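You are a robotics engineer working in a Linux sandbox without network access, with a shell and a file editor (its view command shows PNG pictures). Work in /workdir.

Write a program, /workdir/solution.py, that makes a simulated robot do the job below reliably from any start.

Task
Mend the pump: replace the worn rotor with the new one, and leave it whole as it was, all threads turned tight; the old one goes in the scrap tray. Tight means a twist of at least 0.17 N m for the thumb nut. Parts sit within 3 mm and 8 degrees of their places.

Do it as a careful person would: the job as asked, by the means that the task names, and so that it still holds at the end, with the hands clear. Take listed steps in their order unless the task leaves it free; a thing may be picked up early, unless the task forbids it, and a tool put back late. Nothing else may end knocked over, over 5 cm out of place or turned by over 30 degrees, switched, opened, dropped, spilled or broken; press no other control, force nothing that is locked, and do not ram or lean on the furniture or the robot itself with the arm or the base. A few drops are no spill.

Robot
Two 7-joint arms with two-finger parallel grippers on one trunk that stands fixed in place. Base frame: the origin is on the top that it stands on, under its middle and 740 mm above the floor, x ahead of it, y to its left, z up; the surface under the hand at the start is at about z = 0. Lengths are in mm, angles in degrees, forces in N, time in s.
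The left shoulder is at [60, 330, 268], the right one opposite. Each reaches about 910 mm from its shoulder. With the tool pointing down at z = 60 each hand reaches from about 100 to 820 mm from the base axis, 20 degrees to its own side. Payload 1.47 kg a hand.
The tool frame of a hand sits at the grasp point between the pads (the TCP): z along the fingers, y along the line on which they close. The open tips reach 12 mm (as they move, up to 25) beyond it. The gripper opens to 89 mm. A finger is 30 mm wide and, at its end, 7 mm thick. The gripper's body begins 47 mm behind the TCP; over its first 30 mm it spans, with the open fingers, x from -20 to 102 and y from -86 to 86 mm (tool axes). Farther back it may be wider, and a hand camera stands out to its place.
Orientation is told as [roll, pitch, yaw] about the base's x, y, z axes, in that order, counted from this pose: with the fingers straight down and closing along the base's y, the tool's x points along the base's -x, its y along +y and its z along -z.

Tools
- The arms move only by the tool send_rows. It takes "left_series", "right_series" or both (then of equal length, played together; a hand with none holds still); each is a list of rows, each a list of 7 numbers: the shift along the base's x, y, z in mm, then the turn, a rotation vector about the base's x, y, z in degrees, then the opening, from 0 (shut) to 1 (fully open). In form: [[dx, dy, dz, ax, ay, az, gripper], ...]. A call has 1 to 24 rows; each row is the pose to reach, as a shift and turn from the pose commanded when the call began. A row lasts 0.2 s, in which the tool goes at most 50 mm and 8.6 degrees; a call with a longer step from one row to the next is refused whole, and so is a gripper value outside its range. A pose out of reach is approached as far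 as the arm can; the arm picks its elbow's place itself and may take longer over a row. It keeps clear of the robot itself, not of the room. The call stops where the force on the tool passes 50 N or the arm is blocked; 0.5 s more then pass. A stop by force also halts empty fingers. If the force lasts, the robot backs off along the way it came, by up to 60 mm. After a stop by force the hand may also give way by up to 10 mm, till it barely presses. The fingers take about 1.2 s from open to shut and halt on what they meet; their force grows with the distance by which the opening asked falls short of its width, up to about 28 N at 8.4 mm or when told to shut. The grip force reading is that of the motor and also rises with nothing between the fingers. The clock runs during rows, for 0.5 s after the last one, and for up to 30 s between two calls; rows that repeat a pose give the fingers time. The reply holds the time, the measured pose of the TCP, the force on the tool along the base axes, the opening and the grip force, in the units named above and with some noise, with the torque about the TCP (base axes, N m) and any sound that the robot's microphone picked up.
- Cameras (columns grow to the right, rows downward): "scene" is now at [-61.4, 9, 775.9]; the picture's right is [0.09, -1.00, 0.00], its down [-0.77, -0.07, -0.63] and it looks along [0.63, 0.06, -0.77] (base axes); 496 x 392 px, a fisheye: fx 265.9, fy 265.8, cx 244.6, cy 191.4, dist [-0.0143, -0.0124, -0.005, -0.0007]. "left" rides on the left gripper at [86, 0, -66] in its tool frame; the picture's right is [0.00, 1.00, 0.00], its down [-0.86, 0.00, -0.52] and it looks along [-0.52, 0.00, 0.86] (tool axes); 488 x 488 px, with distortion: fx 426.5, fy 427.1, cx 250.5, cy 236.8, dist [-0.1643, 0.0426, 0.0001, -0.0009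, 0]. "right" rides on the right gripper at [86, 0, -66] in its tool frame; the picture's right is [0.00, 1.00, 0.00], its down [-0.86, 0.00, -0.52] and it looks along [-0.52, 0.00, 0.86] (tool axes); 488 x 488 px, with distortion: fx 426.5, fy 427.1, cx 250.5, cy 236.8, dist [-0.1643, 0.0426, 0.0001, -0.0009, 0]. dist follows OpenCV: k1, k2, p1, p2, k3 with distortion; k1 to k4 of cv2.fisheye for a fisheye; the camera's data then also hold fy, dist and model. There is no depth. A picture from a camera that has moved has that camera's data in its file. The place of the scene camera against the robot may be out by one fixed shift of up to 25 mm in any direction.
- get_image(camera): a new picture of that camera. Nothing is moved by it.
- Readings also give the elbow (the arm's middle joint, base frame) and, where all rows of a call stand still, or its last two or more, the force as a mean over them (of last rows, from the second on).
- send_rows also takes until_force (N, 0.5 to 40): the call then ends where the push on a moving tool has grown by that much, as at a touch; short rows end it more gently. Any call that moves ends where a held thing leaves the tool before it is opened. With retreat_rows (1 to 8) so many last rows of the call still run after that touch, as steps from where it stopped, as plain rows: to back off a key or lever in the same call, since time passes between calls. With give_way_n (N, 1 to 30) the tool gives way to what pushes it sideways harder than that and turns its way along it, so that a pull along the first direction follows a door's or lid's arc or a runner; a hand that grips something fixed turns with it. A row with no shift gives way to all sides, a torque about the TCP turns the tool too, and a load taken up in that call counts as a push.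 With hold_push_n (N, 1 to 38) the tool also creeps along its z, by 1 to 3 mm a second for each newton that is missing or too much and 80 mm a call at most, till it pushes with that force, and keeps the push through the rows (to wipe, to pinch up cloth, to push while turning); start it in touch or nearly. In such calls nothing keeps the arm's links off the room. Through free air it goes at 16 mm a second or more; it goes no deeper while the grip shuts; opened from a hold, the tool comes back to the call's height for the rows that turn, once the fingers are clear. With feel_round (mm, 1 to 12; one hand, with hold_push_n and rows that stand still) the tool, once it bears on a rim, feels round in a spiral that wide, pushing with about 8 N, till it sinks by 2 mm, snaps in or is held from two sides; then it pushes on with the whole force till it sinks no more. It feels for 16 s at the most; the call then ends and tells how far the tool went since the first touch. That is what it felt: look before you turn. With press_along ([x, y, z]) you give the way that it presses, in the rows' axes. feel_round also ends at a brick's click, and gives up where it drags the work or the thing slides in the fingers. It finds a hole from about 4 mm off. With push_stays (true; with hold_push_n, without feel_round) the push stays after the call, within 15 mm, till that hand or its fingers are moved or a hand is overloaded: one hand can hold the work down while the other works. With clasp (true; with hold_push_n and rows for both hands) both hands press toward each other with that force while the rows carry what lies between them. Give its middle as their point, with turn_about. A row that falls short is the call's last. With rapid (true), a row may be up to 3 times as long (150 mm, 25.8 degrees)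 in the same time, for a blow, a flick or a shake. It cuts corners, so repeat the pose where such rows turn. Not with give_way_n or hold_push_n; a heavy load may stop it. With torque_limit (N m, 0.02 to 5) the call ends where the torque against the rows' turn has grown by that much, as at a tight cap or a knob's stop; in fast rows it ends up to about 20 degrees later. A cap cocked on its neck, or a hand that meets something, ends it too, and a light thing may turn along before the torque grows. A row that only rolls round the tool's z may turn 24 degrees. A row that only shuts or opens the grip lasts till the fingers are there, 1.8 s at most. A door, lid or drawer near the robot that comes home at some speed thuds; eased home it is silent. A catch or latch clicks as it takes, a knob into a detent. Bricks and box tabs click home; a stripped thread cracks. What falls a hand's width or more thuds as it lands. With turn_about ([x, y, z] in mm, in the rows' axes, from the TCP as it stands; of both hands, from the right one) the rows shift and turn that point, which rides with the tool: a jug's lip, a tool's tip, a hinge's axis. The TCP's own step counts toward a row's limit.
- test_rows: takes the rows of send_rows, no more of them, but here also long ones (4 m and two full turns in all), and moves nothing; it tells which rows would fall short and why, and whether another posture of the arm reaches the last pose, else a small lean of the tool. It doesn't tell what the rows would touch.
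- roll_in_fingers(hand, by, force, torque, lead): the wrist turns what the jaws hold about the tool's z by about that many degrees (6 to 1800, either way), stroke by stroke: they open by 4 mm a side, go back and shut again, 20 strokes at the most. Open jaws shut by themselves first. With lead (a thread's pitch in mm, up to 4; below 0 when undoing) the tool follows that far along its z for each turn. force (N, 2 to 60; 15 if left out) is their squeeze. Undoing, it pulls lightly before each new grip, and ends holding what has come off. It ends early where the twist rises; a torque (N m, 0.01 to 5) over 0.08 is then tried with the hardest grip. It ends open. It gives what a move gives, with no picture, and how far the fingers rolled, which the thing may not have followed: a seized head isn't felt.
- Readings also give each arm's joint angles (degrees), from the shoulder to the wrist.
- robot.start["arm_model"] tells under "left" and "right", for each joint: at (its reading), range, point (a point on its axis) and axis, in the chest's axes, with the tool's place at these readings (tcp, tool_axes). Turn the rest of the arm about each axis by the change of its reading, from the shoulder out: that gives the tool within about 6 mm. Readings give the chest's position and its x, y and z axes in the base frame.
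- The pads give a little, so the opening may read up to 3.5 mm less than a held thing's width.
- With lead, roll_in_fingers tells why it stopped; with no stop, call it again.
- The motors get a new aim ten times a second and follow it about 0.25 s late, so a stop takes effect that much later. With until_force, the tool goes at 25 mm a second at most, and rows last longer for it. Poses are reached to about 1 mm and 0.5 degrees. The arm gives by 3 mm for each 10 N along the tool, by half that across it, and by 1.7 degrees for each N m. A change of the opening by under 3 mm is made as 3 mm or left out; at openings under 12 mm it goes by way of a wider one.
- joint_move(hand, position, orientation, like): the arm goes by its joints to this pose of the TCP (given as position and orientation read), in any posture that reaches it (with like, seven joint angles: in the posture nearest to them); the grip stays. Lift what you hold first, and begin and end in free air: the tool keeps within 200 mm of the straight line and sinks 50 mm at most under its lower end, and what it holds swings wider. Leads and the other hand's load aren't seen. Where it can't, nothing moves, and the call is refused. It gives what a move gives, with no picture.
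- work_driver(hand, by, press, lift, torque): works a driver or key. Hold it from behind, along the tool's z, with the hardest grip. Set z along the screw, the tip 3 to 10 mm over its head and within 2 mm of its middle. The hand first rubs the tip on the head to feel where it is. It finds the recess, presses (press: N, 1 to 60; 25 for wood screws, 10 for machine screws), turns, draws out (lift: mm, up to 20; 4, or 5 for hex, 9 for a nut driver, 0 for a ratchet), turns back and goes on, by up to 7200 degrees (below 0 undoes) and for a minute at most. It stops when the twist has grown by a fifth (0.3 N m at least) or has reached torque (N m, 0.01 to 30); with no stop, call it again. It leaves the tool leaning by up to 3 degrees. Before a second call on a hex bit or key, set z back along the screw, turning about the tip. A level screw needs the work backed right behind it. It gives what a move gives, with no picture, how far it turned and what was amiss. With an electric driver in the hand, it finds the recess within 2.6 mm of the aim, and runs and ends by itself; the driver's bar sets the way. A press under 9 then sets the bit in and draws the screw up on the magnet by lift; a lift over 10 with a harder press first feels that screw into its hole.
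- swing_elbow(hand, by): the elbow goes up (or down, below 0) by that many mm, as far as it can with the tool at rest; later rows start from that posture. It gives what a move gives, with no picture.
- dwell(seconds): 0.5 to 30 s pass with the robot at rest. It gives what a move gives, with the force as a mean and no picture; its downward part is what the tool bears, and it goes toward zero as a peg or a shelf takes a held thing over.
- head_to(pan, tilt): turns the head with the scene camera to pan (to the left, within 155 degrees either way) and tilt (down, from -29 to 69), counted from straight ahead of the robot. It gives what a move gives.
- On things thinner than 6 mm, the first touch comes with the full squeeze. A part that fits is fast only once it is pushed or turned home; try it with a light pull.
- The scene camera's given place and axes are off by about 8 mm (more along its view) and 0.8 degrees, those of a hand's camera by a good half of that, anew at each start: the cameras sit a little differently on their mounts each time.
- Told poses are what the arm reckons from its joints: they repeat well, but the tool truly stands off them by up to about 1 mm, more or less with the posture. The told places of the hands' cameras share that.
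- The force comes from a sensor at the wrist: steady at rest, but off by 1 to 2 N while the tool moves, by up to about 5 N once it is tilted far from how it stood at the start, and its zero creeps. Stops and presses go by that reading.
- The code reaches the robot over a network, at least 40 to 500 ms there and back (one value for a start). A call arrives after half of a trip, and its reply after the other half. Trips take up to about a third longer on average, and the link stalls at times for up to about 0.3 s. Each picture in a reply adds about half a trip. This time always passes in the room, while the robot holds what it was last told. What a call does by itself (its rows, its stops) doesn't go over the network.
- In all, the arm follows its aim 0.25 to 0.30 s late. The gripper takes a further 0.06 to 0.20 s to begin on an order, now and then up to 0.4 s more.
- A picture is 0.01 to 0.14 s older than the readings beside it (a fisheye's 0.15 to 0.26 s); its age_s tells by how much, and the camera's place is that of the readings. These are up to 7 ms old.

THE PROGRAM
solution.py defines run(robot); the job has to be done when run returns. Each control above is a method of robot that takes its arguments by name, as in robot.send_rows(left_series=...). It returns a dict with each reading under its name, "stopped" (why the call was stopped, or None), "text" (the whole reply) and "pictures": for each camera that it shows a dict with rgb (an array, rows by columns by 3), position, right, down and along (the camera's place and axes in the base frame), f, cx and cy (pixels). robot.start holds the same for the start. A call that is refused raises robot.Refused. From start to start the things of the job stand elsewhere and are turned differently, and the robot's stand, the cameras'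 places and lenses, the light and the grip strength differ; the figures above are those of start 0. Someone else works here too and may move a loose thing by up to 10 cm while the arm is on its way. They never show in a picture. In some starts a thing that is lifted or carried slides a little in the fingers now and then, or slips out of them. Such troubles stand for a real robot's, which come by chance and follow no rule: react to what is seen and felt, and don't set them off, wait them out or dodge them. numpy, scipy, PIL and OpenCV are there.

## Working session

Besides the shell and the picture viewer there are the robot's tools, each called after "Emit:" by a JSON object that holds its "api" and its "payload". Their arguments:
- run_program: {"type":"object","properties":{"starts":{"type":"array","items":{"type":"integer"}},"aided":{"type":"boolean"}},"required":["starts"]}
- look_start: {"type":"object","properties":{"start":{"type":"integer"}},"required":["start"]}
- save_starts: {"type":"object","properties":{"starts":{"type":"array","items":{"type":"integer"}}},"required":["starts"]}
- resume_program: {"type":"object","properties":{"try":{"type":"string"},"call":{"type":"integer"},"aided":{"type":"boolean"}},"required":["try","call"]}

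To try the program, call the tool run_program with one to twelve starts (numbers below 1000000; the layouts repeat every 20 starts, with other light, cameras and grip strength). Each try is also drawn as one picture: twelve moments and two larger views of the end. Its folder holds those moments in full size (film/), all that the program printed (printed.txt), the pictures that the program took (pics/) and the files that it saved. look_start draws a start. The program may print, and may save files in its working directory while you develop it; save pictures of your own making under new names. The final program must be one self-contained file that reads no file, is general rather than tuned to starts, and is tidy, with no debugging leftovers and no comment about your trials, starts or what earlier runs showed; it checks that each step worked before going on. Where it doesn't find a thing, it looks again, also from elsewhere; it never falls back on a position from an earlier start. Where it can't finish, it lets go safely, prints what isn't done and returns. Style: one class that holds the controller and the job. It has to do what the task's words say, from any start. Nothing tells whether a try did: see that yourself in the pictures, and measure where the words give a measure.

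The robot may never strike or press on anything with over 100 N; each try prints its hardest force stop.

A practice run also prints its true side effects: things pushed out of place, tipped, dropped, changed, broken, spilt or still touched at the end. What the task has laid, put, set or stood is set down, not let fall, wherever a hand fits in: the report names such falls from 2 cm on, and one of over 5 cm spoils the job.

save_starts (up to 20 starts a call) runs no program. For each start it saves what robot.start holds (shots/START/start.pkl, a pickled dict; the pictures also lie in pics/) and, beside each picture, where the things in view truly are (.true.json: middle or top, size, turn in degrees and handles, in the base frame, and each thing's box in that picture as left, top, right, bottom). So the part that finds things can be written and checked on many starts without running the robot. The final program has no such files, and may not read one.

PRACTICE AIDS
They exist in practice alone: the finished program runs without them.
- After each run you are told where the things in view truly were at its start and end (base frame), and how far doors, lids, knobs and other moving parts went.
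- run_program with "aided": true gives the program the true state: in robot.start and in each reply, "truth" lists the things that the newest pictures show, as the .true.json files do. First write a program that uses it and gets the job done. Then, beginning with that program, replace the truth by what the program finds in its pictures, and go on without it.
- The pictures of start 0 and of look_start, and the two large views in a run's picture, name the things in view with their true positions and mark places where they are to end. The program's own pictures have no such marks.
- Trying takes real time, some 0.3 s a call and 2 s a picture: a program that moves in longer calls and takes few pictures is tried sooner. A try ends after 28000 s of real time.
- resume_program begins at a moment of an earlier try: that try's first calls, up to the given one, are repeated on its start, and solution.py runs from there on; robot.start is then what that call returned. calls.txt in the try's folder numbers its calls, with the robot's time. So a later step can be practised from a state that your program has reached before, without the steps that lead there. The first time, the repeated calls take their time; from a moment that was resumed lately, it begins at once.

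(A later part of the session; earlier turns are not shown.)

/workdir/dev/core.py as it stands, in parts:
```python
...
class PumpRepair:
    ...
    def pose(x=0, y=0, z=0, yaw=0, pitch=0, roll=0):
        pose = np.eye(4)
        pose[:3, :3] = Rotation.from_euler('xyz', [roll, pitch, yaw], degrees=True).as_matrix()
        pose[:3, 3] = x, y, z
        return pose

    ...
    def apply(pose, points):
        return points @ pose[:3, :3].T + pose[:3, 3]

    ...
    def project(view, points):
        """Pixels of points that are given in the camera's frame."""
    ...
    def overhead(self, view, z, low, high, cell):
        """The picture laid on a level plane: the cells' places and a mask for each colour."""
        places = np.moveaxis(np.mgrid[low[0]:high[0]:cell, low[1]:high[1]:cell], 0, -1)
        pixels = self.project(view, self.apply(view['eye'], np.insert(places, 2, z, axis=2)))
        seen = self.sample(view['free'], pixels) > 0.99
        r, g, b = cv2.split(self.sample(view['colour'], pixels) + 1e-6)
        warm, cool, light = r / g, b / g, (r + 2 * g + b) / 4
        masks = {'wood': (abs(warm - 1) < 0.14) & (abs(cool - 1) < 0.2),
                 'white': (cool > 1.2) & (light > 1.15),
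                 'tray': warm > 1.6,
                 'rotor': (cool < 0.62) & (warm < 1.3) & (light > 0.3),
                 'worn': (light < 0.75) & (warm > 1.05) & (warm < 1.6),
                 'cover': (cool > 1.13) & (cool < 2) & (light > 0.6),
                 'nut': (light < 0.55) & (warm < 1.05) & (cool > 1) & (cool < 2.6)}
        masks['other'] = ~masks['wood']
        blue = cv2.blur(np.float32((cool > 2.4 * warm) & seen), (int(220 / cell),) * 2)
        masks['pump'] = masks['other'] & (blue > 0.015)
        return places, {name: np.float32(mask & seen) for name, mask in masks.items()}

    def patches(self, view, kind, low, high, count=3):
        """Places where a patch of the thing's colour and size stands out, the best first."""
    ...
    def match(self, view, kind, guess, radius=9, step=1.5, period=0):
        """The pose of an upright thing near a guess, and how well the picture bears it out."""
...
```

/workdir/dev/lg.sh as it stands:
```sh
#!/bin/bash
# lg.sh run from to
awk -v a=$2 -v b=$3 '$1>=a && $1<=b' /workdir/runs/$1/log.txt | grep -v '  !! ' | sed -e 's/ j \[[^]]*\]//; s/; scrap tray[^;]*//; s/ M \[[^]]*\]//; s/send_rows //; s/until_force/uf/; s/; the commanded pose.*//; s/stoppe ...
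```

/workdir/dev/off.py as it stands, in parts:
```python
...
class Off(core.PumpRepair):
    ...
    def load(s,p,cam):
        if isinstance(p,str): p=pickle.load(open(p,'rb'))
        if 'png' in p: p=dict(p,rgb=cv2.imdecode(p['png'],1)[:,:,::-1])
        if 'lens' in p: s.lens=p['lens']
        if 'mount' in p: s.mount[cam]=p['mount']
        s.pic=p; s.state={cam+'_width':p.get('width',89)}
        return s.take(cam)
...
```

```bash
cd /workdir; grep -n '>> put_on\|>> take_off\|>> scrap\|>> free_hand' runs/024_start82/log.txt; bash dev/lg.sh 024_start82 160 260 230
```

```text
41:  29   57.4 >> take_off right nut
73:  58  153.7 >> take_off left nut
104:  86  242.3 >> take_off cover
116:  95  260.4 >> scrap worn rotor
146: 112  293.1 >> put_on new rotor
171: 127  325.4 >> put_on cover
195: 142  350.0 >> put_on right nut
208: 149  362.6 >> free_hand
210: 150  364.2 >> put_on right nut
345: 238  529.8 >> free_hand
346: 238  529.8 >> put_on right nut
468: 319  689.6 >> free_hand
469: 319  689.6 >> put_on right nut
586: 405  890.7 >> put_on left nut
 160  382.7 r  p [255.0 -85.2 150.5] o [0.0 0.1 -120.2] F [0.5 0.5 -0.3] w 44.4 g 0.0 
 161  382.7 PIC 27 right new rotor [310 -50 56] y0 t0; pump cover [310 -51 74] y-90 t0; thumb nut [190 18 0] y67 t0; thumb nut [148 0 0] y171 t0; worn rotor [290 200 4] y-60 t0
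 162  384.9 r  p [255.2 -86.3 149.7] o [-0.2 0.2 120.0] F [0.2 0.0 -0.8] w 44.4 g 0.0 
 163  384.9 PIC 28 right new rotor [310 -50 56] y0 t0; pump cover [310 -51 74] y-90 t0; thumb nut [190 18 0] y67 t0; thumb nut [148 0 0] y171 t0; worn rotor [290 200 4] y-60 t0
 163  384.9    examine right nut [239.9 -74.7 29.4 0.0 78.8 0.5] tilt 79 q 0.24 (0 s)
 163  384.9 >> inspect right nut [254.56 -54.29]
 164  390.7 r  p [255.0 -63.1 150.3] o [0.0 -0.4 -63.7] F [0.8 0.3 -0.1] w 44.4 g 0.0 
 165  392.8 r  p [255.2 -54.5 150.8] o [0.0 -0.3 0.2] F [0.2 0.3 -0.7] w 44.4 g 0.0 
 166  392.8 PIC 29 right new rotor [310 -50 56] y0 t0; pump cover [310 -51 74] y-90 t0; thumb nut [190 18 0] y67 t0; thumb nut [148 0 0] y171 t0; worn rotor [290 200 4] y-60 t0
 166  392.8    match nut [260.4 -64.2 0.0 -0.0 0.0 0.0] q 0.34
 167  396.8 r  p [258.0 -61.7 149.5] o [0.1 0.0 -120.4] F [0.6 0.4 -0.5] w 44.4 g 0.0 
 168  396.8 PIC 30 right new rotor [310 -50 56] y0 t0; pump cover [310 -51 74] y-90 t0; thumb nut [190 18 0] y67 t0; thumb nut [148 0 0] y171 t0; worn rotor [290 200 4] y-60 t0
 169  399.0 r  p [256.6 -60.7 149.7] o [-0.1 0.2 120.0] F [0.8 0.1 -0.5] w 44.4 g 0.1 
 170  399.0 PIC 31 right new rotor [310 -50 56] y0 t0; pump cover [310 -51 74] y-90 t0; thumb nut [190 18 0] y67 t0; thumb nut [148 0 0] y171 t0; worn rotor [290 200 4] y-60 t0
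 170  399.0    examine right nut [263.7 -46.3 4.6 4.9 -29.5 -1.9] tilt 30 q 0.26 (0 s)
 170  399.0 >> inspect right nut [310.73 -49.99]
 171  405.8 r  p [296.7 -53.1 186.8] o [0.1 0.0 -63.9] F [0.9 0.2 -1.0] w 88.4 g 0.1 
 172  407.9 r  p [310.8 -50.2 200.4] o [0.1 -0.1 0.4] F [0.5 0.2 -0.9] w 88.4 g 0.1 
 173  407.9 PIC 32 right new rotor [310 -50 56] y0 t0; pump cover [310 -51 74] y-90 t0; thumb nut [190 18 0] y67 t0; thumb nut [148 0 0] y171 t0; worn rotor [290 200 4] y-60 t0
 174  410.1 r  p [310.9 -49.9 199.9] o [0.1 -0.3 -120.3] F [0.8 0.4 -0.2] w 88.4 g 0.0 
 175  410.1 PIC 33 right new rotor [310 -50 56] y0 t0; pump cover [310 -51 74] y-90 t0; thumb nut [190 18 0] y67 t0; thumb nut [148 0 0] y171 t0; worn rotor [290 200 4] y-60 t0
 176  412.4 r  p [311.3 -49.5 200.0] o [0.0 0.4 119.6] F [0.4 0.0 -0.3] w 88.4 g 0.0 
 177  412.4 PIC 34 right new rotor [310 -50 56] y0 t0; pump cover [310 -51 74] y-90 t0; thumb nut [190 18 0] y67 t0; thumb nut [148 0 0] y171 t0; worn rotor [290 200 4] y-60 t0
 177  412.4    examine right nut [351.2 -37.8 76.7 180.0 90.0 -178.0] tilt 90 q 0.36 (2 s)
 177  412.4 >> survey
 177  412.4 >> park right
 178  418.8 r  p [259.6 -499.9 319.9] o [0.2 -0.3 120.4] F [0.3 0.2 -0.8] w 88.4 g 0.1 
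 179  422.4 joint_move r  p [261.1 -499.1 319.5] o [0.0 0.1 -85.5] F [0.5 0.5 -0.6] w 88.4 g 0.0 
 180  422.4 PIC 35 scene new rotor [310 -50 56] y0 t0; pump cover [310 -51 74] y-90 t0; thumb nut [190 18 0] y67 t0; thumb nut [148 0 0] y171 t0; worn rotor [290 200 4] y-60 t0
 180  422.4 >> inspect right nut [143.43   0.  ]
 181  429.2 r  p [144.3 0.2 149.9] o [-0.2 0.2 179.9] F [0.6 0.3 -1.0] w 44.4 g 0.1 
 182  429.2 PIC 36 right new rotor [310 -50 56] y0 t0; pump cover [310 -51 74] y-90 t0; thumb nut [190 18 0] y67 t0; thumb nut [148 0 0] y171 t0; worn rotor [290 200 4] y-60 t0
 182  429.2    match nut [58.0 -12.6 0.0 -0.0 0.0 0.0] q 0.00
 182  429.2 >> inspect right nut [186.  19.]
 183  434.6 r  p [181.0 16.8 150.1] o [0.0 -0.1 -8.1] F [0.3 0.1 -0.8] w 44.4 g 0.2 
 184  436.6 r  p [185.5 18.5 150.3] o [0.1 -0.1 15.1] F [0.1 0.1 -0.1] w 44.4 g 0.0 
 185  436.6 PIC 37 right new rotor [310 -50 56] y0 t0; pump cover [310 -51 74] y-90 t0; thumb nut [190 18 0] y67 t0; thumb nut [148 0 0] y171 t0; worn rotor [290 200 4] y-60 t0
 185  436.6    match nut [148.7 -0.3 0.0 0.0 0.0 0.0] q 0.91
 186  442.0 r  p [153.4 1.8 149.8] o [0.2 0.0 -156.8] F [0.7 0.1 -0.2] w 44.4 g 0.1 
 187  443.2 r  p [148.9 -0.1 149.6] o [0.2 0.0 -179.9] F [0.8 0.0 -0.6] w 44.4 g 0.1 
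 188  443.2 PIC 38 right new rotor [310 -50 56] y0 t0; pump cover [310 -51 74] y-90 t0; thumb nut [190 18 0] y67 t0; thumb nut [148 0 0] y171 t0; worn rotor [290 200 4] y-60 t0
 188  443.2    match nut [55.4 2.0 0.0 0.0 0.0 0.0] q 0.04
 188  443.2 >> inspect right nut [186.  19.]
 189  448.6 r  p [181.6 16.4 149.9] o [-0.1 -0.2 -8.5] F [0.0 0.4 -0.5] w 44.4 g 0.0 
 190  449.8 r  p [185.8 18.6 149.8] o [-0.1 -0.2 15.0] F [0.1 0.1 -0.9] w 44.4 g 0.0 
 191  449.8 PIC 39 right new rotor [310 -50 56] y0 t0; pump cover [310 -51 74] y-90 t0; thumb nut [190 18 0] y67 t0; thumb nut [148 0 0] y171 t0; worn rotor [290 200 4] y-60 t0
 191  449.8    match nut [149.1 -0.5 0.0 -0.0 0.0 0.0] q 0.95
 192  455.2 r  p [154.0 2.2 150.5] o [0.3 -0.1 -156.8] F [0.6 0.0 -0.3] w 44.4 g 0.1 
 193  456.4 r  p [149.6 -0.9 150.4] o [0.3 0.1 179.8] F [0.4 0.3 -0.7] w 44.4 g 0.1 
 194  456.4 PIC 40 right new rotor [310 -50 56] y0 t0; pump cover [310 -51 74] y-90 t0; thumb nut [190 18 0] y67 t0; thumb nut [148 0 0] y171 t0; worn rotor [290 200 4] y-60 t0
 194  456.4    match nut [60.2 2.7 0.0 0.0 0.0 0.0] q 0.00
 194  456.4 >> inspect right nut [74.09 17.73]
 195  459.0 r  p [136.2 32.4 149.7] o [-0.2 -0.5 -121.5] F [0.5 0.1 -0.5] w 44.4 g 0.0 
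 196  459.0 PIC 41 right new rotor [310 -50 56] y0 t0; pump cover [310 -51 74] y-90 t0; thumb nut [190 18 0] y67 t0; thumb nut [148 0 0] y171 t0; worn rotor [290 200 4] y-60 t0
 196  459.0    match nut [56.7 1.2 0.0 -0.0 0.0 0.0] q 0.00
 197  461.5 r  p [140.3 7.9 150.3] o [0.1 0.5 178.3] F [0.4 0.3 -0.1] w 44.4 g 0.0 
 198  461.5 PIC 42 right new rotor [310 -50 56] y0 t0; pump cover [310 -51 74] y-90 t0; thumb nut [190 18 0] y67 t0; thumb nut [148 0 0] y171 t0; worn rotor [290 200 4] y-60 t0
 199  461.5 PIC 43 right new rotor [310 -50 56] y0 t0; pump cover [310 -51 74] y-90 t0; thumb nut [190 18 0] y67 t0; thumb nut [148 0 0] y171 t0; worn rotor [290 200 4] y-60 t0
 199  461.5    examine right nut [34.6 31.3 21.9 15.0 46.8 27.0] tilt 52 q 0.30 (0 s)
 200  468.2 r  p [419.9 -49.3 249.6] o [0.2 0.0 -14.6] F [1.2 -0.3 -0.2] w 88.4 g 0.0 
 201  468.2 PIC 44 right new rotor [310 -50 56] y0 t0; pump cover [310 -51 74] y-90 t0; thumb nut [190 18 0] y67 t0; thumb nut [148 0 0] y171 t0; worn rotor [290 200 4] y-60 t0
 201  468.2 >> inspect right nut [363.23   3.84]
 202  471.0 r  p [363.6 3.7 150.4] o [-0.2 -0.1 -0.2] F [0.2 0.3 -0.4] w 44.4 g 0.0 
 203  471.0 PIC 45 right new rotor [310 -50 56] y0 t0; pump cover [310 -51 74] y-90 t0; thumb nut [190 18 0] y67 t0; thumb nut [148 0 0] y171 t0; worn rotor [290 200 4] y-60 t0
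 203  471.0    match nut [364.6 8.3 0.0 0.0 0.0 0.0] q 0.15
 203  471.0 >> inspect right nut [366.23 -49.79]
 204  472.4 r  p [366.0 -49.5 150.1] o [0.2 -0.2 -14.8] F [0.7 -0.1 -0.2] w 44.4 g 0.0 
 205  472.4 PIC 46 right new rotor [310 -50 56] y0 t0; pump cover [310 -51 74] y-90 t0; thumb nut [190 18 0] y67 t0; thumb nut [148 0 0] y171 t0; worn rotor [290 200 4] y-60 t0
 205  472.4    match nut [357.4 -55.6 0.0 -0.0 0.0 0.0] q 0.17
 205  472.4 >> inspect right nut [365.04 -79.22]
 206  473.6 r  p [365.6 -79.7 149.6] o [0.1 0.2 -15.2] F [0.9 0.7 -0.1] w 44.4 g 0.1 
 207  473.6 PIC 47 right new rotor [310 -50 56] y0 t0; pump cover [310 -51 74] y-90 t0; thumb nut [190 18 0] y67 t0; thumb nut [148 0 0] y171 t0; worn rotor [290 200 4] y-60 t0
 207  473.6    match nut [361.6 -75.1 0.0 0.0 0.0 0.0] q 0.15
 208  476.6 r  p [309.9 -219.8 250.0] o [0.3 -0.5 -29.7] F [0.6 0.6 -0.4] w 88.7 g 0.1 
 209  476.6 PIC 48 right new rotor [310 -50 56] y0 t0; pump cover [310 -51 74] y-90 t0; thumb nut [190 18 0] y67 t0; thumb nut [148 0 0] y171 t0; worn rotor [290 200 4] y-60 t0
 209  476.6 >> inspect right nut [ 281.62 -130.66]
 210  479.2 r  p [281.7 -130.9 150.1] o [-0.6 0.2 -15.5] F [0.6 -0.2 0.1] w 44.9 g 0.0 
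 211  479.2 PIC 49 right new rotor [310 -50 56] y0 t0; pump cover [310 -51 74] y-90 t0; thumb nut [190 18 0] y67 t0; thumb nut [148 0 0] y171 t0; worn rotor [290 200 4] y-60 t0
 211  479.2    match nut [286.5 -60.0 0.0 0.0 0.0 0.0] q 0.44
 211  479.2 >> inspect right nut [ 339.36 -131.86]
 212  480.5 r  p [339.8 -131.7 150.2] o [0.1 0.4 -14.9] F [0.8 0.5 -0.5] w 44.9 g 0.0 
 213  480.5 PIC 50 right new rotor [310 -50 56] y0 t0; pump cover [310 -51 74] y-90 t0; thumb nut [190 18 0] y67 t0; thumb nut [148 0 0] y171 t0; worn rotor [290 200 4] y-60 t0
 213  480.5    match nut [368.6 -133.1 0.0 -0.0 0.0 0.0] q 0.19
 214  484.5 r  p [358.0 -126.8 150.1] o [0.3 -0.3 -135.0] F [0.6 0.2 0.0] w 44.9 g 0.1 
 215  484.5 PIC 51 right new rotor [310 -50 56] y0 t0; pump cover [310 -51 74] y-90 t0; thumb nut [190 18 0] y67 t0; thumb nut [148 0 0] y171 t0; worn rotor [290 200 4] y-60 t0
 216  486.7 r  p [358.4 -127.2 149.8] o [0.0 0.0 104.9] F [0.6 0.2 -0.4] w 44.9 g 0.1 
 217  486.7 PIC 52 right new rotor [310 -50 56] y0 t0; pump cover [310 -51 74] y-90 t0; thumb nut [190 18 0] y67 t0; thumb nut [148 0 0] y171 t0; worn rotor [290 200 4] y-60 t0
 217  486.7    examine right nut [357.1 -123.4 14.9 180.0 85.8 -176.1] tilt 94 q 0.26 (0 s)
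 217  486.7 >> inspect right nut [ 311.73 -131.99]
 218  492.4 r  p [324.0 -130.9 150.5] o [0.2 0.0 -78.7] F [0.9 0.5 -0.3] w 44.9 g 0.1 
 219  494.8 r  p [312.2 -131.7 150.0] o [0.1 -0.1 -14.9] F [0.7 0.1 -0.4] w 44.9 g 0.0 
 220  494.8 PIC 53 right new rotor [310 -50 56] y0 t0; pump cover [310 -51 74] y-90 t0; thumb nut [190 18 0] y67 t0; thumb nut [148 0 0] y171 t0; worn rotor [290 200 4] y-60 t0
 220  494.8    match nut [374.0 -133.2 0.0 -0.0 0.0 0.0] q 0.24
 221  497.9 r  p [180.3 -50.1 250.0] o [0.1 -0.2 15.0] F [0.2 0.6 -0.2] w 88.7 g 0.0 
 222  497.9 PIC 54 right new rotor [310 -50 56] y0 t0; pump cover [310 -51 74] y-90 t0; thumb nut [190 18 0] y67 t0; thumb nut [148 0 0] y171 t0; worn rotor [290 200 4] y-60 t0
 222  497.9 >> inspect right nut [257.88 -93.64]
 223  500.7 r  p [258.3 -93.9 149.5] o [-0.2 0.1 0.1] F [0.5 -0.1 -0.2] w 44.0 g 0.2 
 224  500.7 PIC 55 right new rotor [310 -50 56] y0 t0; pump cover [310 -51 74] y-90 t0; thumb nut [190 18 0] y67 t0; thumb nut [148 0 0] y171 t0; worn rotor [290 200 4] y-60 t0
 224  500.7    match nut [264.3 -114.2 0.0 -0.0 0.0 0.0] q 0.13
 225  504.7 r  p [256.1 -103.2 150.5] o [0.2 0.0 -120.2] F [1.0 0.7 -0.6] w 44.0 g 0.1 
 226  504.7 PIC 56 right new rotor [310 -50 56] y0 t0; pump cover [310 -51 74] y-90 t0; thumb nut [190 18 0] y67 t0; thumb nut [148 0 0] y171 t0; worn rotor [290 200 4] y-60 t0
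 227  506.9 r  p [256.6 -103.5 149.9] o [0.0 0.1 119.9] F [0.6 0.0 0.0] w 44.0 g 0.0 
 228  506.9 PIC 57 right new rotor [310 -50 56] y0 t0; pump cover [310 -51 74] y-90 t0; thumb nut [190 18 0] y67 t0; thumb nut [148 0 0] y171 t0; worn rotor [290 200 4] y-60 t0
 228  506.9    examine right nut [242.7 -87.0 34.3 180.0 78.6 -178.2] tilt 101 q 0.23 (0 s)
 228  506.9 >> inspect right nut [255.5  -62.37]
 229  512.5 r  p [255.9 -73.0 150.2] o [0.0 -0.1 -63.9] F [0.3 0.1 -0.3] w 44.0 g 0.1 
 230  514.7 r  p [255.0 -61.7 150.2] o [0.2 0.2 0.4] F [0.5 0.0 -0.6] w 44.0 g 0.1 
 231  514.7 PIC 58 right new rotor [310 -50 56] y0 t0; pump cover [310 -51 74] y-90 t0; thumb nut [190 18 0] y67 t0; thumb nut [148 0 0] y171 t0; worn rotor [290 200 4] y-60 t0
 231  514.7    match nut [264.4 -89.0 0.0 0.0 0.0 0.0] q 0.21
 232  518.7 r  p [256.6 -94.2 149.8] o [0.1 -0.1 -120.4] F [0.4 0.3 -1.7] w 44.0 g 0.1 
 233  518.7 PIC 59 right new rotor [310 -50 56] y0 t0; pump cover [310 -51 74] y-90 t0; thumb nut [190 18 0] y67 t0; thumb nut [148 0 0] y171 t0; worn rotor [290 200 4] y-60 t0
 234  520.9 r  p [257.1 -94.5 149.7] o [-0.2 -0.3 120.1] F [0.3 0.4 -1.0] w 44.0 g 0.1 
 235  520.9 PIC 60 right new rotor [310 -50 56] y0 t0; pump cover [310 -51 74] y-90 t0; thumb nut [190 18 0] y67 t0; thumb nut [148 0 0] y171 t0; worn rotor [290 200 4] y-60 t0
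 235  520.9    examine right nut [239.0 -75.3 17.9 -180.0 76.6 179.0] tilt 103 q 0.27 (0 s)
 236  527.6 r  p [296.4 63.1 224.2] o [0.0 -0.2 -63.6] F [0.6 0.4 -0.7] w 88.7 g 0.1 
 237  529.8 r  p [310.7 120.8 250.6] o [-0.1 -0.1 0.5] F [0.1 0.2 -0.5] w 88.7 g 0.1 
 238  529.8 PIC 61 right new rotor [310 -50 56] y0 t0; pump cover [310 -51 74] y-90 t0; thumb nut [190 18 0] y67 t0; thumb nut [148 0 0] y171 t0; worn rotor [290 200 4] y-60 t0
 238  529.8 >> free_hand
 238  529.8 >> put_on right nut
 238  529.8 >> stand_up right nut
 238  529.8 >> locate right nut
 238  529.8 >> inspect right nut [190.22 -53.18]
 239  533.1 r  p [190.3 -54.0 149.4] o [0.3 -0.3 29.8] F [0.5 0.4 0.0] w 44.0 g 0.1 
 240  533.1 PIC 62 right new rotor [310 -50 56] y0 t0; pump cover [310 -51 74] y-90 t0; thumb nut [190 18 0] y67 t0; thumb nut [148 0 0] y171 t0; worn rotor [290 200 4] y-60 t0
 240  533.1    match nut [148.3 -0.4 0.0 -0.0 0.0 0.0] q 1.00
 241  538.5 r  p [155.6 -10.5 150.5] o [-0.1 0.3 -141.0] F [0.6 0.2 -0.6] w 44.0 g 0.1 
 242  540.1 r  p [148.4 -0.1 150.6] o [0.0 0.3 180.0] F [0.9 0.3 -0.4] w 44.0 g 0.0 
 243  540.1 PIC 63 right new rotor [310 -50 56] y0 t0; pump cover [310 -51 74] y-90 t0; thumb nut [190 18 0] y67 t0; thumb nut [148 0 0] y171 t0; worn rotor [290 200 4] y-60 t0
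 243  540.1    match nut [52.9 23.5 0.0 -0.0 0.0 0.0] q 0.07
 244  546.5 r  p [184.6 -47.0 237.7] o [-0.1 0.1 -8.0] F [0.6 0.7 -0.8] w 88.7 g 0.0 
 245  547.8 r  p [189.8 -53.1 249.9] o [0.2 0.1 15.1] F [0.6 -0.1 -0.5] w 88.7 g 0.0 
 246  547.8 PIC 64 right new rotor [310 -50 56] y0 t0; pump cover [310 -51 74] y-90 t0; thumb nut [190 18 0] y67 t0; thumb nut [148 0 0] y171 t0; worn rotor [290 200 4] y-60 t0
 246  547.8 >> inspect right nut [149.51  -1.61]
 247  554.0 r  p [155.0 -7.9 161.6] o [0.0 -0.2 -156.6] F [0.4 -0.1 -0.7] w 45.2 g 0.1 
 248  555.2 r  p [149.6 -1.2 149.7] o [0.1 -0.3 179.8] F [0.3 0.0 -0.3] w 45.2 g 0.2 
 249  555.2 PIC 65 right new rotor [310 -50 56] y0 t0; pump cover [310 -51 74] y-90 t0; thumb nut [190 18 0] y67 t0; thumb nut [148 0 0] y171 t0; worn rotor [290 200 4] y-60 t0
 249  555.2    match nut [44.2 8.4 0.0 0.0 0.0 0.0] q 0.12
 249  555.2 >> inspect right nut [257.59 -91.92]
 250  560.6 r  p [252.8 -88.3 150.1] o [-0.3 0.3 -7.6] F [0.2 0.2 -0.7] w 45.2 g 0.1 
 251  561.4 r  p [258.1 -92.5 150.3] o [0.1 0.3 0.2] F [0.4 0.2 0.0] w 45.2 g 0.0 
 252  561.4 PIC 66 right new rotor [310 -50 56] y0 t0; pump cover [310 -51 74] y-90 t0; thumb nut [190 18 0] y67 t0; thumb nut [148 0 0] y171 t0; worn rotor [290 200 4] y-60 t0
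 252  561.4    match nut [264.1 -93.5 0.0 -0.0 0.0 0.0] q 0.16
 253  565.4 r  p [254.3 -96.7 149.5] o [-0.1 -0.4 -120.0] F [0.2 0.0 -0.5] w 45.2 g 0.0 
 254  565.4 PIC 67 right new rotor [310 -50 56] y0 t0; pump cover [310 -51 74] y-90 t0; thumb nut [190 18 0] y67 t0; thumb nut [148 0 0] y171 t0; worn rotor [290 200 4] y-60 t0
 255  567.5 r  p [254.4 -97.0 150.2] o [0.0 0.3 119.9] F [0.6 0.4 -0.7] w 45.2 g 0.0 
 256  567.5 PIC 68 right new rotor [310 -50 56] y0 t0; pump cover [310 -51 74] y-90 t0; thumb nut [190 18 0] y67 t0; thumb nut [148 0 0] y171 t0; worn rotor [290 200 4] y-60 t0
 256  567.5    examine right nut [239.9 -83.6 17.1 180.0 78.6 -179.7] tilt 101 q 0.24 (0 s)
 256  567.5 >> inspect right nut [255.22 -60.18]
 257  573.3 r  p [255.9 -69.5 150.5] o [-0.1 -0.1 -63.9] F [0.5 0.2 -0.5] w 45.2 g 0.1 
 258  575.5 r  p [255.5 -60.0 150.0] o [0.0 -0.3 0.2] F [0.0 -0.2 -0.1] w 45.2 g 0.1 
 259  575.5 PIC 69 right new rotor [310 -50 56] y0 t0; pump cover [310 -51 74] y-90 t0; thumb nut [190 18 0] y67 t0; thumb nut [148 0 0] y171 t0; worn rotor [290 200 4] y-60 t0
 259  575.5    match nut [254.3 -89.4 0.0 -0.0 0.0 0.0] q 0.08
 260  579.5 r  p [253.4 -95.1 150.1] o [0.0 0.0 -120.3] F [0.3 0.1 -0.3] w 45.2 g 0.0 
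```

```bash
cd /workdir; bash dev/lg.sh 024_start82 140 160 260; cat dev/t9.py; cd dev; python3 t9.py 3 024_start82:36 024_start82:37 024_start82:38
```

```text
 140  347.6 r {'uf': 6} p [311.6 -50.2 107.8] o [-0.2 -0.1 0.4] F [0.6 -0.1 0.6] w 28.1 g 28.3 row 9  TOUCH
 141  348.8 r  p [311.3 -50.7 107.9] o [-0.2 -0.1 0.4] F [0.7 0.4 -0.4] w 44.0 g 0.1 
 142  350.0 r  p [310.5 -50.7 150.3] o [-0.1 -0.1 0.4] F [0.5 0.6 -0.1] w 44.0 g 0.1 
 142  350.0 >> put_on right nut
 142  350.0 >> stand_up right nut
 142  350.0 >> locate right nut
 142  350.0 >> inspect right nut [189.46 -53.71]
 143  351.9 r  p [189.9 -55.1 149.6] o [0.0 0.1 39.7] F [0.9 0.5 -0.5] w 44.0 g 0.1 
 144  351.9 PIC 22 right new rotor [310 -50 56] y0 t0; pump cover [310 -51 74] y-90 t0; thumb nut [190 18 0] y67 t0; thumb nut [189 -54 0] y172 t0; worn rotor [290 200 4] y-60 t0
 144  351.9    match nut [190.2 -53.2 0.0 0.0 0.0 0.0] q 1.00
 144  351.9 >> close_on right nut [190.2 -53.2 0.0 0.0 0.0 0.0] [190.22 -53.18  28.5   30.     0.     0.  ] 0.50 20.60 28.60
 145  353.2 r  p [190.5 -52.4 150.8] o [-0.1 -0.2 29.9] F [0.3 0.0 -0.3] w 44.0 g 0.2 
 146  358.4 r {'uf': 6} p [190.4 -52.4 44.1] o [-0.1 -0.1 29.9] F [0.6 0.1 -0.4] w 44.0 g 0.2 
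 147  359.6 r {'uf': 6} p [190.2 -52.5 29.0] o [-0.1 -0.1 30.0] F [1.2 -0.7 0.0] w 44.0 g 0.0 
 148  361.2 r  p [190.3 -52.3 28.8] o [-0.1 -0.1 30.0] F [0.9 -0.5 -0.4] w 0.0 g 22.8 
 149  362.6 r  p [190.3 -52.3 28.8] o [-0.1 -0.1 30.0] F [0.9 -0.1 -0.4] w 44.9 g 0.1 
 149  362.6 >> free_hand
 150  364.2 r  p [190.0 -53.0 150.1] o [0.0 -0.3 30.0] F [0.7 0.2 -0.7] w 44.9 g 0.0 
 150  364.2 >> put_on right nut
 150  364.2 >> stand_up right nut
 150  364.2 >> locate right nut
 150  364.2 >> inspect right nut [190.22 -53.18]
 151  364.2 PIC 23 right new rotor [310 -50 56] y0 t0; pump cover [310 -51 74] y-90 t0; thumb nut [190 18 0] y67 t0; thumb nut [148 0 0] y171 t0; worn rotor [290 200 4] y-60 t0
 151  364.2    match nut [264.5 -71.9 0.0 -0.0 0.0 0.0] q 0.18
 152  366.8 r  p [190.7 -52.6 250.5] o [0.0 -0.1 14.7] F [0.3 -0.2 -0.7] w 88.7 g 0.1 
 153  366.8 PIC 24 right new rotor [310 -50 56] y0 t0; pump cover [310 -51 74] y-90 t0; thumb nut [190 18 0] y67 t0; thumb nut [148 0 0] y171 t0; worn rotor [290 200 4] y-60 t0
 153  366.8 >> inspect right nut [148.76  -1.05]
 154  373.0 r  p [154.0 -7.5 161.8] o [0.3 0.3 -156.6] F [0.0 -0.5 -0.2] w 44.4 g 0.0 
 155  374.2 r  p [148.6 -0.9 150.1] o [0.4 0.5 179.9] F [0.7 0.2 -0.6] w 44.4 g 0.1 
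 156  374.2 PIC 25 right new rotor [310 -50 56] y0 t0; pump cover [310 -51 74] y-90 t0; thumb nut [190 18 0] y67 t0; thumb nut [148 0 0] y171 t0; worn rotor [290 200 4] y-60 t0
 156  374.2    match nut [47.7 2.7 0.0 -0.0 0.0 0.0] q 0.04
 156  374.2 >> inspect right nut [254.93 -84.41]
 157  379.6 r  p [250.2 -80.6 149.2] o [-0.1 -0.3 -7.6] F [0.6 0.4 -0.8] w 44.4 g 0.0 
 158  380.4 r  p [255.0 -84.9 149.2] o [-0.1 -0.3 0.1] F [0.5 0.2 -0.8] w 44.4 g 0.1 
 159  380.4 PIC 26 right new rotor [310 -50 56] y0 t0; pump cover [310 -51 74] y-90 t0; thumb nut [190 18 0] y67 t0; thumb nut [148 0 0] y171 t0; worn rotor [290 200 4] y-60 t0
 159  380.4    match nut [263.4 -85.8 0.0 -0.0 0.0 0.0] q 0.21
 160  382.7 r  p [255.0 -85.2 150.5] o [0.0 0.1 -120.2] F [0.5 0.5 -0.3] w 44.4 g 0.0 
from off import *
o=Off(); ims=[]
def add(run,i,sc=0.8):
    P=pickle.load(open(f'/workdir/runs/{run}/pics.pkl','rb')); p=P[i]; v=o.load(p,p['cam'])
    items=[]
    if p['held']: items=[(core.PARTS[p['held']]['kind'],v['hand']@p['hold'])]
    im=o.draw(v,items,sc); cv2.putText(im,f'{run} #{i}',(3,14),0,0.5,(0,255,0),1); ims.append(im)
for a in sys.argv[2:]:
    r,i=a.split(':'); add(r,int(i))
cv2.imwrite('/workdir/dev/a.png',grid(ims,int(sys.argv[1])))
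```

View /workdir/dev/a.png

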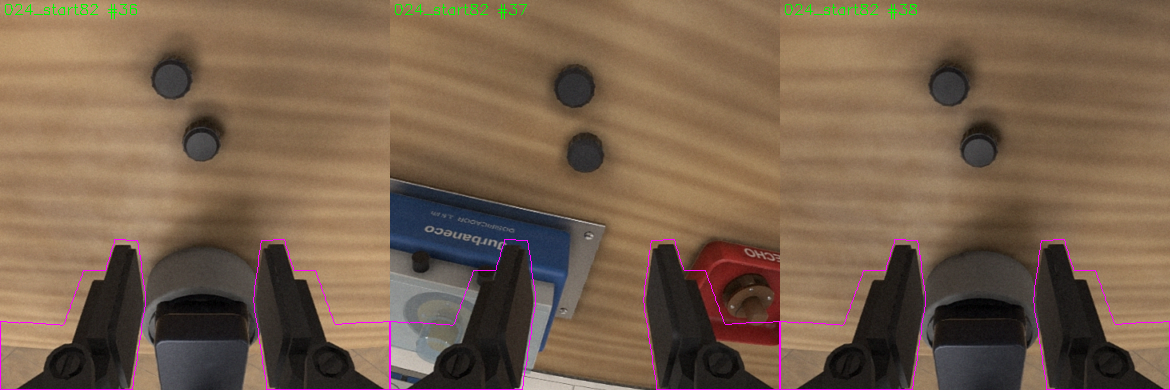

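```bash
cd /workdir/dev; cat off.py; cat > t25.py <<'EOF'
from off import *
o=Off()
P=pickle.load(open('/workdir/runs/024_start82/pics.pkl','rb'))
for i in (25,36,37,38):
    p=P[i]; v=o.load(p,p['cam'])
    xy=np.array([148.,0])
    print(i,[np.round(x) for x in o.patches(v,'nut',xy-130,xy+130,6)])
    for c in ((148,0,19),(190,18,19)):
        px=o.project(v,o.apply(v['eye'],np.array(c,float)))
        col=v['colour'][int(px[1]),int(px[0])]; r,g,b=col
        print('  ',c,px.round(),'warm %.2f cool %.2f light %.2f'%(r/g,b/g,(r+2*g+b)/4), v['rgb'][int(px[1]),int(px[0])])
    print(o.match(v,'nut',o.pose(148,0))[1])
EOF
python3 t25.py
```

```text
import sys, pickle, numpy as np, cv2, json, glob
sys.path.insert(0,'/workdir/dev')
np.set_printoptions(suppress=True,linewidth=200,precision=2)
import importlib
core=importlib.import_module('core')
from scipy.spatial.transform import Rotation as R
from numpy.linalg import inv,norm
NOM=np.eye(4); NOM[:3,:3]=R.from_euler('xyz',[148.86,0,90],degrees=True).as_matrix(); NOM[:3,3]=-86.4,0,66
class Off(core.PumpRepair):
    def __init__(s):
        s.mount={c:np.eye(4) for c in ('left','right','scene')}
        s.fitted={'right nut','left nut','cover','worn rotor'}; s.pump={}; s.where={}; s.held=None; s.sent={}; s.bias={}; s.lens={h:NOM for h in ('left','right')}
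    def call(s,k,camera=None): return {'pictures':{camera:s.pic}}
    def measured(s,h): return s.pose(*s.pic['tcp'],*s.pic['ori'][::-1])
    def load(s,p,cam):
        if isinstance(p,str): p=pickle.load(open(p,'rb'))
        if 'png' in p: p=dict(p,rgb=cv2.imdecode(p['png'],1)[:,:,::-1])
        if 'lens' in p: s.lens=p['lens']
        if 'mount' in p: s.mount[cam]=p['mount']
        s.pic=p; s.state={cam+'_width':p.get('width',89)}
        return s.take(cam)
    def draw(s,v,items=(),sc=1.0):
        im=v['rgb'][:,:,::-1].copy()
        im=cv2.resize(im,None,fx=sc,fy=sc,interpolation=cv2.INTER_CUBIC)
        f=cv2.resize(v['free'],None,fx=sc,fy=sc)
        cs,_=cv2.findContours(np.uint8(f<0.5),cv2.RETR_EXTERNAL,cv2.CHAIN_APPROX_NONE); cv2.drawContours(im,cs,-1,(255,0,255),1)
        for shape,pose in items:
            if isinstance(shape,str): shape=s.shape(shape)
            for _,px,*_ in s.outline(v,v['eye']@pose,shape):
                for p in px: cv2.circle(im,tuple(int(round(c)) for c in (p+.5)*sc-.5),1,(0,255,0),-1)
        return im
def grid(ims,cols):
    H=max(i.shape[0] for i in ims); W=max(i.shape[1] for i in ims)
    ims=[cv2.copyMakeBorder(i,0,H-i.shape[0],0,W-i.shape[1],0) for i in ims]
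    while len(ims)%cols: ims.append(ims[0]*0)
    return np.vstack([np.hstack(ims[i:i+cols]) for i in range(0,len(ims),cols)])
25 [array([193.,  16.]), array([43., 14.]), array([37., -8.]), array([21., 23.]), array([150.,  -2.]), array([62., -6.])]
   (148, 0, 19) [246. 193.] warm 0.81 cool 1.32 light 0.61 [72 72 72]
   (190, 18, 19) [207. 112.] warm 0.84 cool 1.35 light 0.53 [67 63 65]
0.7692307692307693
36 [array([191.,  17.]), array([41., 16.]), array([48., -8.]), array([24., -4.]), array([150.,  -2.]), array([ 50., -32.])]
   (148, 0, 19) [251. 184.] warm 0.83 cool 1.31 light 0.61 [76 74 74]
   (190, 18, 19) [212. 102.] warm 0.82 cool 1.33 light 0.53 [69 68 69]
0.7948717948717948
37 [array([149.,  -1.]), array([190.,  17.]), array([260., -99.]), array([257., -26.]), array([257., -66.]), array([256.,   3.])]
   (148, 0, 19) [231. 111.] warm 0.81 cool 1.41 light 0.46 [49 47 47]
   (190, 18, 19) [245. 197.] warm 0.80 cool 1.42 light 0.46 [49 48 48]
0.9069767441860465
38 [array([191.,  16.]), array([37., 21.]), array([50., -6.]), array([24., -3.]), array([150.,  -3.]), array([19., 37.])]
   (148, 0, 19) [248. 192.] warm 0.81 cool 1.32 light 0.62 [69 70 69]
   (190, 18, 19) [209. 110.] warm 0.81 cool 1.36 light 0.51 [55 54 55]
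0.6923076923076923
```

```bash
cd /workdir/dev; cat > t26.py <<'EOF'
from off import *
o=Off()
rows=[]
for f in sorted(glob.glob('/workdir/runs/02[24]_start*/pics.pkl')+glob.glob('/workdir/runs/019_start*/pics.pkl')):
    P=pickle.load(open(f,'rb'))
    for i,p in enumerate(P):
        if p['cam']=='scene' or not p.get('truth') or 'right' not in p['pump']: continue
        nuts=[x for x in p['truth'] if x['name']=='thumb nut' and 'centre' in x and x['foot_top_z'][0]<2 and x['tilt']<5]
        if not nuts: continue
        v=o.load(p,p['cam'])
        for x in nuts:
            c=np.array([*x['centre'][:2],19.])
            q=o.apply(v['eye'],c)
            if q[2]<60 or q[2]>420: continue
            px=o.project(v,q)
            if not (15<px[0]<470 and 15<px[1]<470) or v['free'][int(px[1])-12:int(px[1])+12,int(px[0])-12:int(px[0])+12].min()<1: continue
            r,g,b=np.median(v['colour'][int(px[1])-3:int(px[1])+4,int(px[0])-3:int(px[0])+4].reshape(-1,3),axis=0)
            rows.append((f.split('/')[3],i,r/g,b/g,(r+2*g+b)/4))
A=np.array([r[2:] for r in rows]); print(len(A))
for k,n in enumerate(('warm','cool','light')): print(n,np.percentile(A[:,k],[0,1,5,25,50,75,95,99,100]))
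for r in sorted(rows,key=lambda r:-r[4])[:25]: print(r[0],r[1],np.round(r[2:],2))
EOF
python3 t26.py
```

```text
321
warm [0.73 0.79 0.8  0.81 0.82 0.83 0.84 0.85 0.86]
cool [1.27 1.3  1.32 1.34 1.4  1.41 1.44 1.49 1.57]
light [0.19 0.23 0.26 0.4  0.46 0.53 0.73 0.79 1.22]
024_start91 23 [0.73 1.41 1.22]
024_start92 20 [0.81 1.35 0.94]
024_start88 22 [0.83 1.34 0.84]
024_start82 34 [0.81 1.35 0.79]
024_start82 109 [0.81 1.34 0.79]
024_start82 27 [0.82 1.32 0.78]
024_start82 74 [0.81 1.33 0.78]
024_start82 102 [0.83 1.34 0.77]
019_start65 17 [0.83 1.34 0.76]
024_start82 105 [0.83 1.33 0.76]
024_start82 109 [0.81 1.36 0.76]
019_start65 20 [0.84 1.34 0.75]
024_start82 74 [0.81 1.34 0.75]
024_start82 34 [0.81 1.36 0.75]
024_start88 23 [0.81 1.38 0.74]
024_start82 91 [0.82 1.32 0.73]
024_start82 30 [0.83 1.32 0.73]
024_start82 94 [0.83 1.31 0.72]
024_start91 21 [0.83 1.31 0.71]
024_start82 33 [0.83 1.32 0.71]
024_start82 73 [0.83 1.32 0.71]
024_start82 108 [0.82 1.31 0.71]
024_start76 19 [0.84 1.33 0.7 ]
024_start92 19 [0.82 1.34 0.69]
022_start78 20 [0.84 1.34 0.68]
```

```bash
cd /workdir/dev; cp core.py core_v3f.py; cat > t27.py <<'EOF'
from off import *
o=Off()
KIND={'thumb nut':'nut','new rotor':'rotor','worn rotor':'worn','pump cover':'cover'}
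res={k:[] for k in KIND.values()}
for f in sorted(glob.glob('/workdir/runs/0[12][0-9]_start*/pics.pkl')):
    run=f.split('/')[3]
    if int(run[:3])<16: continue
    P=pickle.load(open(f,'rb'))
    for i,p in enumerate(P):
        if p['cam']=='scene' or not p.get('truth') or 'right' not in p['pump'] or p['held'] or 'lens' not in p: continue
        things=[x for x in p['truth'] if x['name'] in KIND and 'centre' in x and x['foot_top_z'][0]<2 and (len(sys.argv)<2 or KIND[x['name']] in sys.argv[1:])]
        if not things: continue
        v=None
        for x in things:
            xy=np.array(x['centre'][:2],float)
            if norm(xy-p['tcp'][:2])>(40 if p['tcp'][2]<200 else 110) or p['tcp'][2]<140: continue
            v=v or o.load(p,p['cam']); kind=KIND[x['name']]
            px=o.project(v,o.apply(v['eye'],np.r_[xy,10]))
            if not (15<px[0]<470 and 15<px[1]<470) or v['free'][int(px[1])-12:int(px[1])+12,int(px[0])-12:int(px[0])+12].min()<1: continue
            r=130 if p['tcp'][2]<200 else 220
            c=o.patches(v,kind,p['tcp'][:2]-r,p['tcp'][:2]+r,6)
            rank=[k for k,q in enumerate(c) if norm(q-xy)<(30 if kind=='cover' else 14)]
            res[kind].append((run,i,rank[0] if rank else 9,x['tilt']))
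for k,R_ in res.items():
    print(k,len(R_),np.bincount([r[2] for r in R_]) if R_ else '')
    for r in R_:
        if r[2]>(1 if k=='nut' else 0): print('   ',r)
EOF
time python3 t27.py
```

```text
Traceback (most recent call last):
  File "/workdir/dev/t27.py", line 21, in <module>
    c=o.patches(v,kind,p['tcp'][:2]-r,p['tcp'][:2]+r,6)
                       ~~~~~~~~~~~~^~
TypeError: unsupported operand type(s) for -: 'list' and 'int'

real	0m0.331s
user	0m0.494s
sys	0m0.040s
```

```bash
cd /workdir/dev; sed -i "s/p\['tcp'\]\[:2\]-r,p\['tcp'\]\[:2\]+r/np.array(p['tcp'][:2])-r,np.array(p['tcp'][:2])+r/" t27.py; time python3 t27.py
```

```text
nut 216 [165  32   0   3   7   5   0   0   0   4]
    ('017_start47', 30, 9, 0)
    ('017_start47', 31, 9, 0)
    ('018_start45', 26, 9, 18)
    ('018_start45', 27, 9, 18)
    ('024_start82', 25, 5, 0)
    ('024_start82', 36, 4, 0)
    ('024_start82', 38, 4, 0)
    ('024_start82', 40, 5, 0)
    ('024_start82', 42, 3, 0)
    ('024_start82', 43, 3, 0)
    ('024_start82', 63, 5, 0)
    ('024_start82', 65, 4, 0)
    ('024_start82', 77, 4, 0)
    ('024_start82', 78, 4, 0)
    ('024_start82', 80, 3, 0)
    ('024_start82', 98, 5, 0)
    ('024_start82', 100, 5, 0)
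    ('024_start82', 111, 4, 0)
    ('024_start82', 113, 4, 0)
rotor 92 [92]
worn 55 [55]
cover 85 [82  2  0  0  0  0  0  0  0  1]
    ('018_start51', 35, 1, 34)
    ('018_start51', 39, 9, 34)
    ('018_start51', 40, 1, 34)
real	0m8.442s
user	0m8.070s
sys	0m0.432s
```

```bash
cd /workdir/dev; python3 - <<'EOF'
s=open('core.py').read()
s=s.replace("""                 'nut': (light < 0.55) & (warm < 1.05) & (cool > 1) & (cool < 2.6)}""","""                 'nut': (light < np.clip(1.5 * cool - 1, 0.55, 0.9)) & (warm < 1.05)
                        & (cool > 1) & (cool < 2.6)}""")
open('core.py','w').write(s)
EOF
python3 t27.py nut; python3 t9.py 4 017_start47:30 017_start47:31 018_start45:26 018_start45:27; grep -n "PIC 30 \|PIC 31 " ../runs/017_start47/log.txt;  grep -n "PIC 26 \|PIC 27 " ../runs/018_start45/log.txt
```

```text
nut 216 [191  21   0   0   1   0   0   0   0   3]
    ('017_start47', 30, 9, 0)
    ('017_start47', 31, 9, 0)
    ('018_start45', 26, 4, 18)
    ('018_start45', 27, 9, 18)
rotor 0 
worn 0 
cover 0 
293: 203  551.4 PIC 30 right new rotor [360 100 56] y-90 t0; pump cover [357 -67 0] y-90 t15; thumb nut [250 91 0] y104 t0; thumb nut [357 -53 0] y128 t0; worn rotor [340 350 4] y60 t0; scrap tray [340 350 0] y-90 t0
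296: 205  558.1 PIC 31 right new rotor [360 100 56] y-90 t0; pump cover [357 -67 0] y-90 t15; thumb nut [250 91 0] y104 t0; thumb nut [357 -53 0] y128 t0; worn rotor [340 350 4] y60 t0; scrap tray [340 350 0] y-90 t0
219: 155  431.0 PIC 26 right new rotor [310 -50 56] y-180 t0; pump cover [349 -222 0] y-123 t18; thumb nut [190 40 0] y56 t0; thumb nut [321 -203 -2] y131 t18; worn rotor [291 201 4] y-75 t0; scrap tray [290 200 0] y-90 t0
221: 157  433.2 PIC 27 right new rotor [310 -50 56] y-180 t0; pump cover [349 -222 0] y-123 t18; thumb nut [190 40 0] y56 t0; thumb nut [321 -203 -2] y131 t18; worn rotor [291 201 4] y-75 t0; scrap tray [290 200 0] y-90 t0
```

View /workdir/dev/a.png

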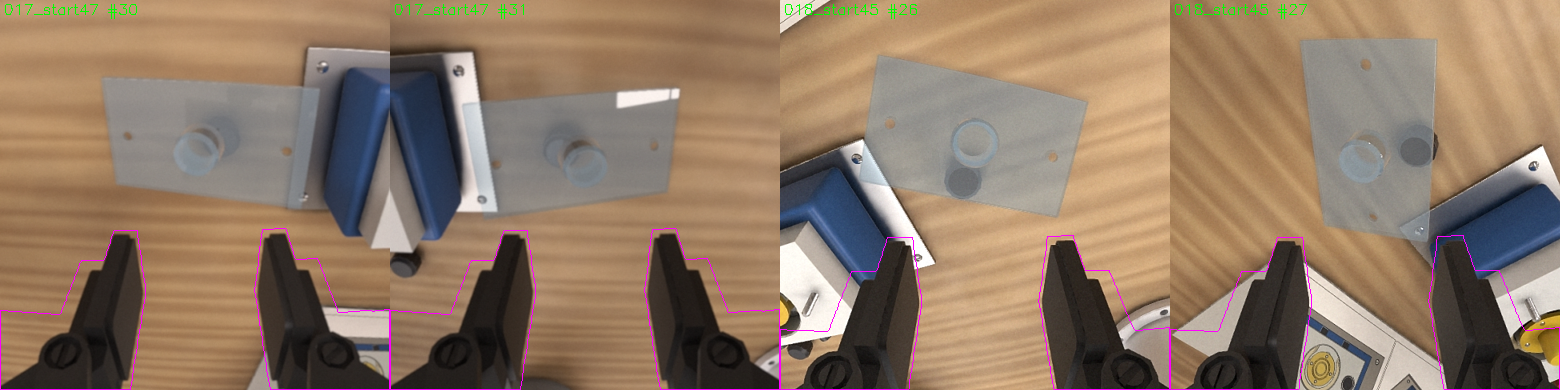

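```bash
cd /workdir/dev; cat > t28.py <<'EOF'
from off import *
class O2(Off):
    ch='light'
    def shape(s,kind):
        d=super().shape(kind)
        if kind=='nut': d={k:(b[0],s.ch,*b[2:]) for k,b in d.items()}
        return d
o=O2(); rows=[]; neg=[]
rng=np.random.default_rng(0)
for f in sorted(glob.glob('/workdir/runs/0[12][0-9]_start*/pics.pkl')):
    run=f.split('/')[3]
    if int(run[:3])<19: continue
    P=pickle.load(open(f,'rb'))
    for i,p in enumerate(P):
        if p['cam']=='scene' or not p.get('truth') or 'right' not in p['pump'] or p['held'] or 'lens' not in p: continue
        for x in p['truth']:
            if x['name']!='thumb nut' or 'centre' not in x or x['foot_top_z'][0]>2 or x['tilt']>3: continue
            xy=np.array(x['centre'][:2],float)
            if norm(xy-p['tcp'][:2])>15 or not 140<p['tcp'][2]<200: continue
            v=o.load(p,p['cam']); r,g,b=cv2.split(v['colour']); v['r']=r; v['rg']=(r+g)/2; v['warmth']=1.5*r-0.5*b
            out=[]
            for o.ch in ('light','r','rg'):
                T,q=o.match(v,'nut',o.pose(*(xy+rng.normal(0,2,2)))); out+=[q,*(T[:2,3]-xy)]
            rows.append((run,i,*out))
A=np.array([r[2:] for r in rows]); print(len(A))
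for k,n in enumerate(('light','r','rg')): print(n,'q',np.percentile(A[:,3*k],[0,1,5,25,50,75]),'err',np.percentile(norm(A[:,3*k+1:3*k+3],axis=1),[50,95,100]), 'diff to light',np.percentile(norm(A[:,3*k+1:3*k+3]-A[:,1:3],axis=1),[50,95,100]))
EOF
python3 t28.py
```

```text
92
light q [0.69 0.69 0.77 0.97 1.   1.  ] err [0.78 1.48 1.81] diff to light [0. 0. 0.]
r q [0.72 0.72 0.76 0.97 1.   1.  ] err [0.78 1.45 1.83] diff to light [0.02 0.03 0.04]
rg q [0.69 0.69 0.77 0.97 1.   1.  ] err [0.78 1.47 1.82] diff to light [0.01 0.02 0.02]
```

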